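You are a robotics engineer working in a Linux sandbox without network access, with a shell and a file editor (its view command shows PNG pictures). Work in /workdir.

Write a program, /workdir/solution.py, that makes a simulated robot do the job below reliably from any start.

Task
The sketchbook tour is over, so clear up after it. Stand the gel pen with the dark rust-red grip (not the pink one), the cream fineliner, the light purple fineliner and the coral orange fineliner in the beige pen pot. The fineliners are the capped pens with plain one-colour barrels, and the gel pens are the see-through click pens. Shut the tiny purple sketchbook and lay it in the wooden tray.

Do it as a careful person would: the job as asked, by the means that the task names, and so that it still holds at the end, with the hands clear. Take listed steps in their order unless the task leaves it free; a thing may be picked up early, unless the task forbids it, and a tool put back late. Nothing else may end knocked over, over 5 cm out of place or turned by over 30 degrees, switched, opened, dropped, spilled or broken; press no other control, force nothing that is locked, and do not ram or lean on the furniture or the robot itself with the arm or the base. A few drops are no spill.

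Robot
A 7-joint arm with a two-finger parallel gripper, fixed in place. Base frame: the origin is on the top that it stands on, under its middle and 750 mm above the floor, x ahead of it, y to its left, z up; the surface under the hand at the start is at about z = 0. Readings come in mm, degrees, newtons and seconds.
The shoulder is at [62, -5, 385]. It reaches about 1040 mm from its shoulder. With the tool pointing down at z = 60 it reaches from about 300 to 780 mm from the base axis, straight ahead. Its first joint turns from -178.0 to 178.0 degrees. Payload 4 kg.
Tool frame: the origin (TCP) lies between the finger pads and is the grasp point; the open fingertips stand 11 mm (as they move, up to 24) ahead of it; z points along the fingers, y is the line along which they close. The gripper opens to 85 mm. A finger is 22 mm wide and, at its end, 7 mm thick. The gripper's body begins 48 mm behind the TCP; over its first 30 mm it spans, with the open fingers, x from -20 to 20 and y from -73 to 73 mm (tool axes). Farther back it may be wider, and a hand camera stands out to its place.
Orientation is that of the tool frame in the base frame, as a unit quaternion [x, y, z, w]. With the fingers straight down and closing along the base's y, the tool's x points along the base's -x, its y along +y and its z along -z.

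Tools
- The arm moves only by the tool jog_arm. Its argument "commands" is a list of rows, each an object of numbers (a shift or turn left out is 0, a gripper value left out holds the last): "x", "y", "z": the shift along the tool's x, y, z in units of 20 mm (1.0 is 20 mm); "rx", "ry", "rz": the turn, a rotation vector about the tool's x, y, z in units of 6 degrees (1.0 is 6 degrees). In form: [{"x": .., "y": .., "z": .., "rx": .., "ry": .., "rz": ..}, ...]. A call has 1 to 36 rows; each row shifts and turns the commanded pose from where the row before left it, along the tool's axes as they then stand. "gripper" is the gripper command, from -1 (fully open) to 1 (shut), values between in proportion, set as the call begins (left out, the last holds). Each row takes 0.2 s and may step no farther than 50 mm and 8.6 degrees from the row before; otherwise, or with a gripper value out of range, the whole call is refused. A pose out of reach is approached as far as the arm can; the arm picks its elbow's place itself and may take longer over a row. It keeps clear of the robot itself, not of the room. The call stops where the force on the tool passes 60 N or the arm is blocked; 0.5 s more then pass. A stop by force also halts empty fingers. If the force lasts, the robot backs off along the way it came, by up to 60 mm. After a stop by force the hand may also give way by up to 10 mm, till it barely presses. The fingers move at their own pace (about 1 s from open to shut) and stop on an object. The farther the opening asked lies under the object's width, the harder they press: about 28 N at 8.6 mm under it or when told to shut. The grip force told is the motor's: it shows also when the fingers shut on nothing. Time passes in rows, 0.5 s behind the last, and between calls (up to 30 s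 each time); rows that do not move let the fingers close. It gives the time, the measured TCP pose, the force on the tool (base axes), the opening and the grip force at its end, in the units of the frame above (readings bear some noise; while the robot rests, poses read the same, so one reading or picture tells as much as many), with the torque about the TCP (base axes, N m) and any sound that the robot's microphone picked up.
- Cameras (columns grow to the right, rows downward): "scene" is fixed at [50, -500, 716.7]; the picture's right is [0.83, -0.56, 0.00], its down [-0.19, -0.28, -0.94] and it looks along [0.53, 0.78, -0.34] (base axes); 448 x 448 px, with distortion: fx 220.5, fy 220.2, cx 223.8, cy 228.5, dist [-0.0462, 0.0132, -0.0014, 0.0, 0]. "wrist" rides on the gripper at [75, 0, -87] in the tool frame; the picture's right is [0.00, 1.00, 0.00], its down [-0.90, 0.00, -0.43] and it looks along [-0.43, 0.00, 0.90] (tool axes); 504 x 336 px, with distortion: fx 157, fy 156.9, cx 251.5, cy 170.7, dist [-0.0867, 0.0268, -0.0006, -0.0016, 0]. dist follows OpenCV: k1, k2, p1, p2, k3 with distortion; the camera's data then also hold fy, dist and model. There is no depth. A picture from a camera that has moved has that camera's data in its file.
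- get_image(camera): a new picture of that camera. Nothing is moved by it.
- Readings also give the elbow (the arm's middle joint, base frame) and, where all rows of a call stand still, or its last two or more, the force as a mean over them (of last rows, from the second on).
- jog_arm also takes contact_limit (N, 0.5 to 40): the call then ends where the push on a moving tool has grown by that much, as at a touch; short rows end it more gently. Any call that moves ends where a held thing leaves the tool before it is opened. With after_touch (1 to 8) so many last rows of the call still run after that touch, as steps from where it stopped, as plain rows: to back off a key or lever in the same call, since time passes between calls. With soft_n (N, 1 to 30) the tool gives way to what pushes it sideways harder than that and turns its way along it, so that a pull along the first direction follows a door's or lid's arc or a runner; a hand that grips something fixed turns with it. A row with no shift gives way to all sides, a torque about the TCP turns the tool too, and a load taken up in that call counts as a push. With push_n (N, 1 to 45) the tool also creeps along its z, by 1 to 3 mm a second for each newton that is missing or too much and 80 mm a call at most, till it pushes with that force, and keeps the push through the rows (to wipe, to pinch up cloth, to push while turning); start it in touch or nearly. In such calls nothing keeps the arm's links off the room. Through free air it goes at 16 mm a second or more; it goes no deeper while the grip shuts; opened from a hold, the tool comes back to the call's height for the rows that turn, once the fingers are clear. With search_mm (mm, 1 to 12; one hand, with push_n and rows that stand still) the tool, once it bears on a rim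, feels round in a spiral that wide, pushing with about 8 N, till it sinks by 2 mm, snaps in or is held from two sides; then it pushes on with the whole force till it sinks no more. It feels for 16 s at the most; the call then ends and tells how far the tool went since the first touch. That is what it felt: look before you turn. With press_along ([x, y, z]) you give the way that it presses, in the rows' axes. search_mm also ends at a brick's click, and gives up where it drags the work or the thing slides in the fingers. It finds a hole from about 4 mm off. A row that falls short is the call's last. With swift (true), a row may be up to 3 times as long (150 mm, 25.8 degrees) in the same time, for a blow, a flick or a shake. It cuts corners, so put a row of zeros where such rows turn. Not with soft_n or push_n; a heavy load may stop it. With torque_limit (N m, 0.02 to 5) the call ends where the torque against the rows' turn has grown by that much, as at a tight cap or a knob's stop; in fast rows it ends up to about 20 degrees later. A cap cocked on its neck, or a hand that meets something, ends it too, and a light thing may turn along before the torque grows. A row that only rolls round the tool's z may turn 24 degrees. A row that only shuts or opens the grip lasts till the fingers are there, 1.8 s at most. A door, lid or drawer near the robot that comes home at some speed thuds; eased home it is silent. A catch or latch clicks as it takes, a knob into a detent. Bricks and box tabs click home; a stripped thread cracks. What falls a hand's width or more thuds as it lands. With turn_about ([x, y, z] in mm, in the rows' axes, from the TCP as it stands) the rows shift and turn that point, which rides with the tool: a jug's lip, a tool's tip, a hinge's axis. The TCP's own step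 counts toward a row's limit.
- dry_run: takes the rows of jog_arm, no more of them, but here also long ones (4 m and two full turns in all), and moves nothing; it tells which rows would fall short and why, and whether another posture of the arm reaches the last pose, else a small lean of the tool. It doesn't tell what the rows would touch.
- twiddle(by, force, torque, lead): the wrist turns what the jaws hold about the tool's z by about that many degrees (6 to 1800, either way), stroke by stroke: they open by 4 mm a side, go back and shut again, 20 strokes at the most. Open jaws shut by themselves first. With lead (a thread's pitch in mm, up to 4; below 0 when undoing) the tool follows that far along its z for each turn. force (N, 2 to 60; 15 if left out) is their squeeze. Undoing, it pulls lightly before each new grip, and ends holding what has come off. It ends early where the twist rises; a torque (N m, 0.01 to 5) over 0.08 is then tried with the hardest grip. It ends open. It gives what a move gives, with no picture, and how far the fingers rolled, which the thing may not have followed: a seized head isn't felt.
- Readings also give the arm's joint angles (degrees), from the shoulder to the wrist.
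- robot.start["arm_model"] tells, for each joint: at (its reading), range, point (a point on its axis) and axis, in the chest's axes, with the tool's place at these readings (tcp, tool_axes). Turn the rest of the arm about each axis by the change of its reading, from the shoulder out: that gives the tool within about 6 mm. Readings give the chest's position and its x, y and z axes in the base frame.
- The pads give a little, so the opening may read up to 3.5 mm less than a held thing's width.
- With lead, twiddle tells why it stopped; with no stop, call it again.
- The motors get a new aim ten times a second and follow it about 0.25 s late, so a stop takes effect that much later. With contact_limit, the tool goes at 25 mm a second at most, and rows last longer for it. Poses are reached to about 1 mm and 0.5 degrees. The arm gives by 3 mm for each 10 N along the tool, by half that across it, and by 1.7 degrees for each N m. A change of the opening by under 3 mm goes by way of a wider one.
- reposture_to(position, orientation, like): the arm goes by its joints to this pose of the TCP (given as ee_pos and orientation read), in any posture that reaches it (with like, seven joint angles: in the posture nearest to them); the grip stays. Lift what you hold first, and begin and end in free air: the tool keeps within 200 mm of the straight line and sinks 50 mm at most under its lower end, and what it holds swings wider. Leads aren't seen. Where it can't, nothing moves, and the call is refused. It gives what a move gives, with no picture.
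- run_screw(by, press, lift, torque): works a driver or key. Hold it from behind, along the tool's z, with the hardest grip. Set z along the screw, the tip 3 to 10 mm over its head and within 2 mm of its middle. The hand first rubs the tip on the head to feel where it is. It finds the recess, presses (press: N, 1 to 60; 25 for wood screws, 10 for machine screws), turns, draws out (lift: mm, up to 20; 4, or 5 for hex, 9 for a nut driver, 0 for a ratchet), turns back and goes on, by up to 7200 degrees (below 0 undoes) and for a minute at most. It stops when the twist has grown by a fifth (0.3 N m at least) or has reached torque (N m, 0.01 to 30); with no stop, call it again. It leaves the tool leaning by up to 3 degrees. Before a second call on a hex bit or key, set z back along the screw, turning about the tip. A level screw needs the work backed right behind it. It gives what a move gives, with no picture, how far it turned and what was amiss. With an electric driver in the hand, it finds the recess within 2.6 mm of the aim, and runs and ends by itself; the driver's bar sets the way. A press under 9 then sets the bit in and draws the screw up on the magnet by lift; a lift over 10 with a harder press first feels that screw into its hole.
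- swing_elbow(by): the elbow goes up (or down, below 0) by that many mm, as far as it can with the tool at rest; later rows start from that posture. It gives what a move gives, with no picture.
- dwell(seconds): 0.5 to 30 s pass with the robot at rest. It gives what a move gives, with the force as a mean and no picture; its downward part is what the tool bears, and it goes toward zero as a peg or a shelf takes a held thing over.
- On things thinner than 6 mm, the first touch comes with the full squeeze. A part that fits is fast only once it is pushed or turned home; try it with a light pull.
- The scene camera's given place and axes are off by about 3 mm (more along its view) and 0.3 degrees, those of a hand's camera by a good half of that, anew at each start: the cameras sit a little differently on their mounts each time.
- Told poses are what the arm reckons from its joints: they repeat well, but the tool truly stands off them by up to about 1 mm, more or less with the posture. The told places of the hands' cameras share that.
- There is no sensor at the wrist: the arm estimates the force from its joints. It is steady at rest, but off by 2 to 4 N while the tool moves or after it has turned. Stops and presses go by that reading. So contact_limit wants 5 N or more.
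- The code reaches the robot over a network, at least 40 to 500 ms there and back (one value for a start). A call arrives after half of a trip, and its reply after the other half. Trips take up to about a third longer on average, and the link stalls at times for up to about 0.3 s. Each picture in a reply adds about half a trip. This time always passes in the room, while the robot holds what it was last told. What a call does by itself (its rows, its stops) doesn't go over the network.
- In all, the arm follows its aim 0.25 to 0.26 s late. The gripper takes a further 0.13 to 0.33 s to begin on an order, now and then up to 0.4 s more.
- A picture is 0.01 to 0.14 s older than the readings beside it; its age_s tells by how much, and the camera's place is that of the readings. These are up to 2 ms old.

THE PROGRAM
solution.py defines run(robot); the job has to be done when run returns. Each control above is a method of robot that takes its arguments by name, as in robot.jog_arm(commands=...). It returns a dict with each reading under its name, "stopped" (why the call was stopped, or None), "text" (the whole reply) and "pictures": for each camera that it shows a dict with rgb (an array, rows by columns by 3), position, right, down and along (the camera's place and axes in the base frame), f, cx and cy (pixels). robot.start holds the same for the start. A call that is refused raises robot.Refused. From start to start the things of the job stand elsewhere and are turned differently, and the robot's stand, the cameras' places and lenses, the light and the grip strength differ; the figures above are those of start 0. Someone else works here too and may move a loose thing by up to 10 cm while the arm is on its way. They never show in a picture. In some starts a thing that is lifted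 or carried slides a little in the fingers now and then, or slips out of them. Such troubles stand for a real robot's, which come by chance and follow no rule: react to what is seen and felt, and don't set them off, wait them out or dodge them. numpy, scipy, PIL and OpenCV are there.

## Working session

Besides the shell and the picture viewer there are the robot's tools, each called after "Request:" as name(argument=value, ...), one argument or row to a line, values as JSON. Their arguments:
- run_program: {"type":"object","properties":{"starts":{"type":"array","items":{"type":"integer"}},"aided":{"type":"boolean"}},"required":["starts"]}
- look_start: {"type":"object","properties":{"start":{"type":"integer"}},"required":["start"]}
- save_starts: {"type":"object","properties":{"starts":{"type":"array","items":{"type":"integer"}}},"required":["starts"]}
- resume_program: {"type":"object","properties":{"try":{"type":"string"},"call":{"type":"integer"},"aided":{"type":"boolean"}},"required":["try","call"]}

Start 0 reads:
time_s: 0.0
ee_pos: [441.9, 255.7, 362.7]
orientation: [0.0, 1.0, 0.0, 0.0]
wrist_force: [0.0, 0.0, 0.0]
moment: [0.0, 0.0, 0.0]
gripper_width: 85.1
gripper_force: 0.0
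joint angles: [16.7, 24.9, -25.5, 85.5, 11.0, 72.0, 136.5]
elbow: [229.0, 44.0, 768.0]
chest position: [0.2, 0.2, 384.8]
chest axes: [[1.0, 0.0, 0.0], [0.0, 1.0, 0.0], [0.0, 0.0, 1.0]]
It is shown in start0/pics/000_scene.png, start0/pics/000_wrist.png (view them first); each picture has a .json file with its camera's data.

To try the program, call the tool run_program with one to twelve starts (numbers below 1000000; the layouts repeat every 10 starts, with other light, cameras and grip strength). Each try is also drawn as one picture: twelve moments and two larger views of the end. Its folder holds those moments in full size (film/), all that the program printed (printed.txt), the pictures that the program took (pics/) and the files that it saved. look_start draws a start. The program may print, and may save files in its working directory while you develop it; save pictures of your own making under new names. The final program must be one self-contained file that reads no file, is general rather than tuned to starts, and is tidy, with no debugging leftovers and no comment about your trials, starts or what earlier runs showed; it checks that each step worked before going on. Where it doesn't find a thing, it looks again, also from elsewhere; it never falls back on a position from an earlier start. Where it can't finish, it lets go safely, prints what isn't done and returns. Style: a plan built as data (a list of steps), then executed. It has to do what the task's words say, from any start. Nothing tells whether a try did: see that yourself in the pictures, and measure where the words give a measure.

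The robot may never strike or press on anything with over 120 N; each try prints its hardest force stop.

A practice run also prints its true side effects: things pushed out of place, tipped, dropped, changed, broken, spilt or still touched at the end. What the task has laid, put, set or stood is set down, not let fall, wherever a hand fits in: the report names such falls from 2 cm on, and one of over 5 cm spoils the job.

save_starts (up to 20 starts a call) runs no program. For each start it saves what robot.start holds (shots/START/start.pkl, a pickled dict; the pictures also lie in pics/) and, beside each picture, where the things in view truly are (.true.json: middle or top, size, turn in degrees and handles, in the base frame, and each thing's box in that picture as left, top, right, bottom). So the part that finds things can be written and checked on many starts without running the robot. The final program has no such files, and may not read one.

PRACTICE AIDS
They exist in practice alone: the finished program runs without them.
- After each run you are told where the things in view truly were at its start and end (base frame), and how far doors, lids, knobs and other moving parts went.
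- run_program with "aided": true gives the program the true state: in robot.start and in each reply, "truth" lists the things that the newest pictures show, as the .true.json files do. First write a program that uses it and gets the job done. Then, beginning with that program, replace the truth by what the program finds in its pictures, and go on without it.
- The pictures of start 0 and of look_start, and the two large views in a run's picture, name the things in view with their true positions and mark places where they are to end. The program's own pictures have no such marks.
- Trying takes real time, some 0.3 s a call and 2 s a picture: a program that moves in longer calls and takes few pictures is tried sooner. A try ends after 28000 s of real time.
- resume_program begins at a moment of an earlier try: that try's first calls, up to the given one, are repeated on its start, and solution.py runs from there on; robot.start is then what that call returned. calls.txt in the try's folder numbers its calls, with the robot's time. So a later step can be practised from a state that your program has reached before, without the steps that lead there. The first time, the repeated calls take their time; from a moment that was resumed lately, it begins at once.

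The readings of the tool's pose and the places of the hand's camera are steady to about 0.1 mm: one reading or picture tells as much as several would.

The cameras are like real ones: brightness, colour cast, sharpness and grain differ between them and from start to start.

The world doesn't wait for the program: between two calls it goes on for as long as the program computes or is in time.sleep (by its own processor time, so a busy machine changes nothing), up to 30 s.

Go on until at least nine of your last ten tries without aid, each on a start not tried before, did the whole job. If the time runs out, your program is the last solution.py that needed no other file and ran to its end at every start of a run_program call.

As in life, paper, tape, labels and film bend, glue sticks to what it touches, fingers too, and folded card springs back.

View /workdir/start0/pics/000_scene.png

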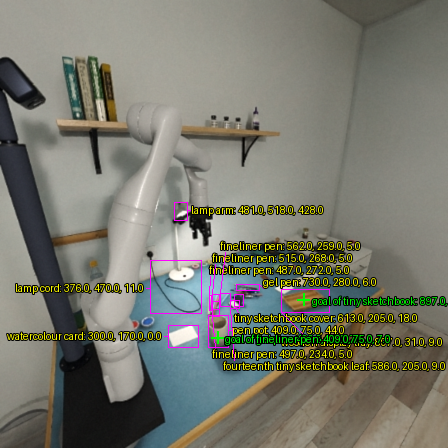

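View /workdir/start0/pics/000_wrist.png

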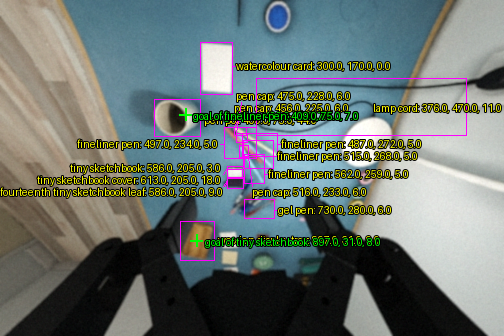

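```bash
cd /workdir; ls -laR . | head -50; cat start0/pics/*.json; nproc; free -g; python3 -c "import cv2,scipy,numpy,sys;print(cv2.__version__,scipy.__version__,numpy.__version__,sys.version)"; pip list 2>/dev/null
```

```text
.:
total 16
drwxr-xr-x  4 agent agent 4096 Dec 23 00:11 .
drwxr-xr-x 22 root  root  4096 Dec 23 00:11 ..
drwxr-xr-x  2 agent agent 4096 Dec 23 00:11 pics
drwxr-xr-x  3 agent agent 4096 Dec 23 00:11 start0

./pics:
total 8
drwxr-xr-x 2 agent agent 4096 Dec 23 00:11 .
drwxr-xr-x 4 agent agent 4096 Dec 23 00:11 ..

./start0:
total 12
drwxr-xr-x 3 agent agent 4096 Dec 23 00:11 .
drwxr-xr-x 4 agent agent 4096 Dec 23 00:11 ..
drwxr-xr-x 2 agent agent 4096 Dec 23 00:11 pics

./start0/pics:
total 552
drwxr-xr-x 2 agent agent   4096 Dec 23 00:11 .
drwxr-xr-x 3 agent agent   4096 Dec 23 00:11 ..
-rw-r--r-- 1 agent agent    269 Jan  1  1970 000_scene.json
-rw-r--r-- 1 agent agent 278512 Jan  1  1970 000_scene.png
-rw-r--r-- 1 agent agent    274 Jan  1  1970 000_wrist.json
-rw-r--r-- 1 agent agent 268258 Jan  1  1970 000_wrist.png
{"position": [50.0, -500.0, 716.7], "right": [0.8284, -0.5602, 0.0], "down": [-0.1885, -0.2788, -0.9417], "along": [0.5275, 0.78, -0.3366], "f": 220.5, "cx": 223.8, "cy": 228.5, "fy": 220.2, "dist": [-0.0462, 0.0132, -0.0014, 0.0, 0], "model": "radial", "age_s": 0.095}{"position": [366.8, 256.4, 450.6], "right": [0.0005, 1.0, -0.0002], "down": [0.9026, -0.0004, 0.4307], "along": [0.4307, -0.0005, -0.9026], "f": 157.0, "cx": 251.5, "cy": 170.7, "fy": 156.9, "dist": [-0.0867, 0.0268, -0.0006, -0.0016, 0], "model": "radial", "age_s": 0.046}2
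               total        used        free      shared  buff/cache   available
Mem:               3           0           3           0           0           3
Swap:              0           0           0
4.12.0 1.16.1 2.3.5 3.13.15 (main, Aug  5 2026, 12:25:43) [GCC 15.3.0]
```

Request:
save_starts(
  starts=[0,1,2,3,4,5,6,7,8,9,10,11,12,13,14,15,16,17,18,19],
)

```text
shots/0: start.pkl, pics/000_scene.true.json, pics/000_wrist.true.json
shots/1: start.pkl, pics/000_scene.true.json, pics/000_wrist.true.json
shots/2: start.pkl, pics/000_scene.true.json, pics/000_wrist.true.json
shots/3: start.pkl, pics/000_scene.true.json, pics/000_wrist.true.json
shots/4: start.pkl, pics/000_scene.true.json, pics/000_wrist.true.json
shots/5: start.pkl, pics/000_scene.true.json, pics/000_wrist.true.json
shots/6: start.pkl, pics/000_scene.true.json, pics/000_wrist.true.json
shots/7: start.pkl, pics/000_scene.true.json, pics/000_wrist.true.json
shots/8: start.pkl, pics/000_scene.true.json, pics/000_wrist.true.json
shots/9: start.pkl, pics/000_scene.true.json, pics/000_wrist.true.json
shots/10: start.pkl, pics/000_scene.true.json, pics/000_wrist.true.json
shots/11: start.pkl, pics/000_scene.true.json, pics/000_wrist.true.json
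shots/12: start.pkl, pics/000_scene.true.json, pics/000_wrist.true.json
shots/13: start.pkl, pics/000_scene.true.json, pics/000_wrist.true.json
shots/14: start.pkl, pics/000_scene.true.json, pics/000_wrist.true.json
shots/15: start.pkl, pics/000_scene.true.json, pics/000_wrist.true.json
shots/16: start.pkl, pics/000_scene.true.json, pics/000_wrist.true.json
shots/17: start.pkl, pics/000_scene.true.json, pics/000_wrist.true.json
shots/18: start.pkl, pics/000_scene.true.json, pics/000_wrist.true.json
shots/19: start.pkl, pics/000_scene.true.json, pics/000_wrist.true.json
```

```bash
cd /workdir; ls shots/0/pics; cat shots/0/pics/000_wrist.true.json; echo; cat shots/0/pics/000_scene.true.json; python3 -c "
import pickle
d=pickle.load(open('shots/0/start.pkl','rb'))
for k,v in d.items():
    if k!='pictures': print(k,v)
for k,v in d['pictures'].items(): print(k,{a:(b if a!='rgb' else b.shape) for a,b in v.items()})
"
```

```text
000_scene.json
000_scene.png
000_scene.true.json
000_wrist.json
000_wrist.png
000_wrist.true.json
{"time_s": 0.0, "things": [{"name": "gel pen", "centre": [730.0, 280.0, 6.0], "size": [14.0, 11.0, 132.0], "yaw": 38.0, "tilt": 90, "foot_top_z": [0.0, 12.0], "box": [244, 199, 274, 218]}, {"name": "pen pot", "centre": [409.0, 75.0, 44.0], "size": [78.0, 78.0, 88.0], "yaw": 96.0, "tilt": 0, "foot_top_z": [0.0, 88.0], "box": [154, 99, 200, 136]}, {"name": "fineliner pen", "centre": [487.0, 272.0, 5.0], "size": [9.0, 9.0, 142.0], "yaw": -33.0, "tilt": 90, "foot_top_z": [0.0, 10.0], "box": [242, 133, 277, 156]}, {"name": "fineliner pen", "centre": [515.0, 268.0, 5.0], "size": [9.0, 9.0, 142.0], "yaw": -44.0, "tilt": 90, "foot_top_z": [0.0, 10.0], "box": [243, 140, 273, 168]}, {"name": "fineliner pen", "centre": [497.0, 234.0, 5.0], "size": [9.0, 9.0, 145.0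], "yaw": 135.0, "tilt": 90, "foot_top_z": [0.0, 10.0], "box": [224, 127, 256, 158]}, {"name": "tiny sketchbook cover", "centre": [613.0, 205.0, 18.0], "handles": [[620.0, 205.0, 34.0]], "moves": "turns", "axis": [-0.02, 1.0, 0.0], "pivot": [602.0, 205.0, 5.0], "now": 115.0, "shut_open": [0.0, 180.0], "box": [227, 177, 243, 188]}, {"name": "tiny sketchbook", "centre": [586.0, 205.0, 3.0], "size": [38.0, 53.0, 6.0], "yaw": 1.0, "tilt": 0, "foot_top_z": [0.0, 6.0], "box": [227, 166, 244, 178]}, {"name": "wooden display tray", "centre": [897.0, 31.0, 9.0], "size": [200.0, 110.0, 18.0], "yaw": -15.0, "tilt": 0, "foot_top_z": [0.0, 18.0], "box": [180, 221, 214, 260]}, {"name": "lamp arm", "centre": [481.0, 518.0, 428.0], "handles": [[478.0, 468.0, 453.0]], "moves": "turns", "axis": [-1.0, 0.0, 0.0], "pivot": [485.0, 635.0, 335.0], "now": -0.0, "shut_open": [0.0, 50.0]}, {"name": "pen cap", "centre": [456.0, 225.0, 6.0], "size": [11.0, 11.0, 37.0], "yaw": -33.0, "tilt": 90, "foot_top_z": [0.0, 11.0], "box": [234, 127, 246, 135]}, {"name": "pen cap", "centre": [475.0, 228.0, 6.0], "size": [10.0, 12.0, 37.0], "yaw": -44.0, "tilt": 90, "foot_top_z": [0.0, 12.0], "box": [236, 133, 247, 142]}, {"name": "pen cap", "centre": [516.0, 233.0, 6.0], "size": [10.0, 12.0, 37.0], "yaw": -60.0, "tilt": 90, "foot_top_z": [0.0, 12.0], "box": [239, 145, 248, 157]}, {"name": "fineliner pen", "centre": [562.0, 259.0, 5.0], "size": [9.0, 9.0, 136.0], "yaw": -60.0, "tilt": 90, "foot_top_z": [0.0, 10.0], "box": [244, 154, 264, 183]}, {"name": "fourteenth tiny sketchbook leaf", "centre": [586.0, 205.0, 9.0], "handles": [[573.0, 204.0, 9.0]], "moves": "turns", "axis": [-0.02, 1.0, 0.0], "pivot": [602.0, 205.0, 5.0], "now": -0.0, "shut_open": [0.0, 180.0], "box": [227, 169, 242, 178]}, {"name": "watercolour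 card", "centre": [300.0, 170.0, 0.0], "size": [105.0, 74.0, 0.0], "yaw": -5.0, "tilt": 0, "foot_top_z": [0.0, 1.0], "box": [200, 42, 232, 94]}, {"name": "lamp cord", "centre": [376.0, 470.0, 11.0], "corners": [[335.0, 677.0, 100.0], [335.0, 677.0, 100.0], [377.0, 285.0, 3.0], [440.0, 279.0, 3.0]], "top_z": 119.0, "box": [256, 78, 466, 135]}]}
{"time_s": 0.0, "things": [{"name": "gel pen", "centre": [730.0, 280.0, 6.0], "size": [14.0, 11.0, 132.0], "yaw": 38.0, "tilt": 90, "foot_top_z": [0.0, 12.0], "box": [236, 284, 259, 290]}, {"name": "pen pot", "centre": [409.0, 75.0, 44.0], "size": [78.0, 78.0, 88.0], "yaw": 96.0, "tilt": 0, "foot_top_z": [0.0, 88.0], "box": [208, 315, 228, 347]}, {"name": "fineliner pen", "centre": [487.0, 272.0, 5.0], "size": [9.0, 9.0, 142.0], "yaw": -33.0, "tilt": 90, "foot_top_z": [0.0, 10.0], "box": [209, 295, 211, 310]}, {"name": "fineliner pen", "centre": [515.0, 268.0, 5.0], "size": [9.0, 9.0, 142.0], "yaw": -44.0, "tilt": 90, "foot_top_z": [0.0, 10.0], "box": [212, 294, 219, 309]}, {"name": "fineliner pen", "centre": [497.0, 234.0, 5.0], "size": [9.0, 9.0, 145.0], "yaw": 135.0, "tilt": 90, "foot_top_z": [0.0, 10.0], "box": [212, 301, 219, 316]}, {"name": "tiny sketchbook cover", "centre": [613.0, 205.0, 18.0], "handles": [[620.0, 205.0, 34.0]], "moves": "turns", "axis": [-0.02, 1.0, 0.0], "pivot": [602.0, 205.0, 5.0], "now": 115.0, "shut_open": [0.0, 180.0], "box": [234, 294, 243, 306]}, {"name": "tiny sketchbook", "centre": [586.0, 205.0, 3.0], "size": [38.0, 53.0, 6.0], "yaw": 1.0, "tilt": 0, "foot_top_z": [0.0, 6.0]}, {"name": "wooden display tray", "centre": [897.0, 31.0, 9.0], "size": [200.0, 110.0, 18.0], "yaw": -15.0, "tilt": 0, "foot_top_z": [0.0, 18.0], "box": [281, 289, 329, 312]}, {"name": "lamp arm", "centre": [481.0, 518.0, 428.0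], "handles": [[478.0, 468.0, 453.0]], "moves": "turns", "axis": [-1.0, 0.0, 0.0], "pivot": [485.0, 635.0, 335.0], "now": -0.0, "shut_open": [0.0, 50.0], "box": [174, 202, 187, 220]}, {"name": "pen cap", "centre": [456.0, 225.0, 6.0], "size": [11.0, 11.0, 37.0], "yaw": -33.0, "tilt": 90, "foot_top_z": [0.0, 11.0]}, {"name": "pen cap", "centre": [475.0, 228.0, 6.0], "size": [10.0, 12.0, 37.0], "yaw": -44.0, "tilt": 90, "foot_top_z": [0.0, 12.0]}, {"name": "pen cap", "centre": [516.0, 233.0, 6.0], "size": [10.0, 12.0, 37.0], "yaw": -60.0, "tilt": 90, "foot_top_z": [0.0, 12.0]}, {"name": "fineliner pen", "centre": [562.0, 259.0, 5.0], "size": [9.0, 9.0, 136.0], "yaw": -60.0, "tilt": 90, "foot_top_z": [0.0, 10.0], "box": [220, 293, 230, 306]}, {"name": "fourteenth tiny sketchbook leaf", "centre": [586.0, 205.0, 9.0], "handles": [[573.0, 204.0, 9.0]], "moves": "turns", "axis": [-0.02, 1.0, 0.0], "pivot": [602.0, 205.0, 5.0], "now": -0.0, "shut_open": [0.0, 180.0], "box": [230, 300, 239, 308]}, {"name": "watercolour card", "centre": [300.0, 170.0, 0.0], "size": [105.0, 74.0, 0.0], "yaw": -5.0, "tilt": 0, "foot_top_z": [0.0, 1.0], "box": [168, 325, 198, 347]}, {"name": "lamp cord", "centre": [376.0, 470.0, 11.0], "corners": [[335.0, 677.0, 100.0], [335.0, 677.0, 100.0], [377.0, 285.0, 3.0], [440.0, 279.0, 3.0]], "top_z": 119.0, "box": [150, 260, 201, 313]}]}stopped None
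text time_s: 0.0
ee_pos: [441.9, 255.7, 362.7]
orientation: [0.0, 1.0, 0.0, 0.0]
wrist_force: [0.0, 0.0, 0.0]
moment: [0.0, 0.0, 0.0]
gripper_width: 85.1
gripper_force: 0.0
joint angles: [16.7, 24.9, -25.5, 85.5, 11.0, 72.0, 136.5]
elbow: [229.0, 44.0, 768.0]
chest position: [0.2, 0.2, 384.8]
chest axes: [[1.0, 0.0, 0.0], [0.0, 1.0, 0.0], [0.0, 0.0, 1.0]]
time_s 0.0
ee_pos [441.9, 255.7, 362.7]
orientation [0.0, 1.0, 0.0, 0.0]
wrist_force [0.0, 0.0, 0.0]
moment [0.0, 0.0, 0.0]
gripper_width 85.1
gripper_force 0.0
joint angles [16.7, 24.9, -25.5, 85.5, 11.0, 72.0, 136.5]
elbow [229.0, 44.0, 768.0]
chest position [0.2, 0.2, 384.8]
chest axes [[1.0, 0.0, 0.0], [0.0, 1.0, 0.0], [0.0, 0.0, 1.0]]
arm_model {'at': [16.7, 24.9, -25.5, 85.5, 10.97, 72.03, 136.46], 'range': [[-175.0, 175.0], [-126.0, 126.0], [-175.0, 175.0], [2.0, 145.0], [-175.0, 175.0], [-117.0, 117.0], [-175.0, 175.0]], 'point': [[60.0, 0.0, -128.3], [61.5, -5.1, 0.0], [148.2, 14.2, 190.9], [229.0, 44.4, 382.9], [368.8, 185.8, 319.9], [441.8, 255.3, 287.3], [441.8, 255.5, 119.8]], 'axis': [[0.0, 0.0, 1.0], [-0.2873, 0.9578, 0.0], [-0.4032, -0.1209, -0.9071], [-0.6333, 0.7524, 0.1812], [-0.6901, -0.6551, 0.3076], [-0.6884, 0.7253, 0.0002], [-0.0005, -0.0007, 1.0]], 'slides': [False, False, False, False, False, False, False], 'tcp': [441.8, 255.6, -22.2], 'tool_axes': [[-1.0, 0.0006, -0.0005], [0.0006, 1.0, 0.0007], [0.0005, 0.0007, -1.0]]}
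scene {'position': array([  50. , -500. ,  716.7]), 'right': array([ 0.8284, -0.5602,  0.    ]), 'down': array([-0.1885, -0.2788, -0.9417]), 'along': array([ 0.5275,  0.78  , -0.3366]), 'f': 220.5, 'cx': 223.8, 'cy': 228.5, 'fy': 220.2, 'dist': array([-0.0462,  0.0132, -0.0014,  0.    ,  0.    ]), 'model': 'radial', 'age_s': 0.095, 'rgb': (448, 448, 3)}
wrist {'position': array([366.8, 256.4, 450.6]), 'right': array([ 5.e-04,  1.e+00, -2.e-04]), 'down': array([ 9.026e-01, -4.000e-04,  4.307e-01]), 'along': array([ 4.307e-01, -5.000e-04, -9.026e-01]), 'f': 157.0, 'cx': 251.5, 'cy': 170.7, 'fy': 156.9, 'dist': array([-0.0867,  0.0268, -0.0006, -0.0016,  0.    ]), 'model': 'radial', 'age_s': 0.046, 'rgb': (336, 504, 3)}
```

```bash
cd /workdir; mkdir -p v; python3 -c "
import pickle,cv2,numpy as np
for cam in ['wrist','scene']:
    ims=[pickle.load(open(f'shots/{i}/start.pkl','rb'))['pictures'][cam]['rgb'] for i in range(12)]
    m=np.vstack([np.hstack(ims[i*3:i*3+3]) for i in range(4)])
    cv2.imwrite(f'v/{cam}.png',m[...,::-1])
im=pickle.load(open(f'shots/0/start.pkl','rb'))['pictures']['wrist']['rgb']
cv2.imwrite('v/a.png',cv2.resize(im,None,fx=3,fy=3,interpolation=cv2.INTER_CUBIC)[...,::-1])
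"
```

```text
(no output)
```

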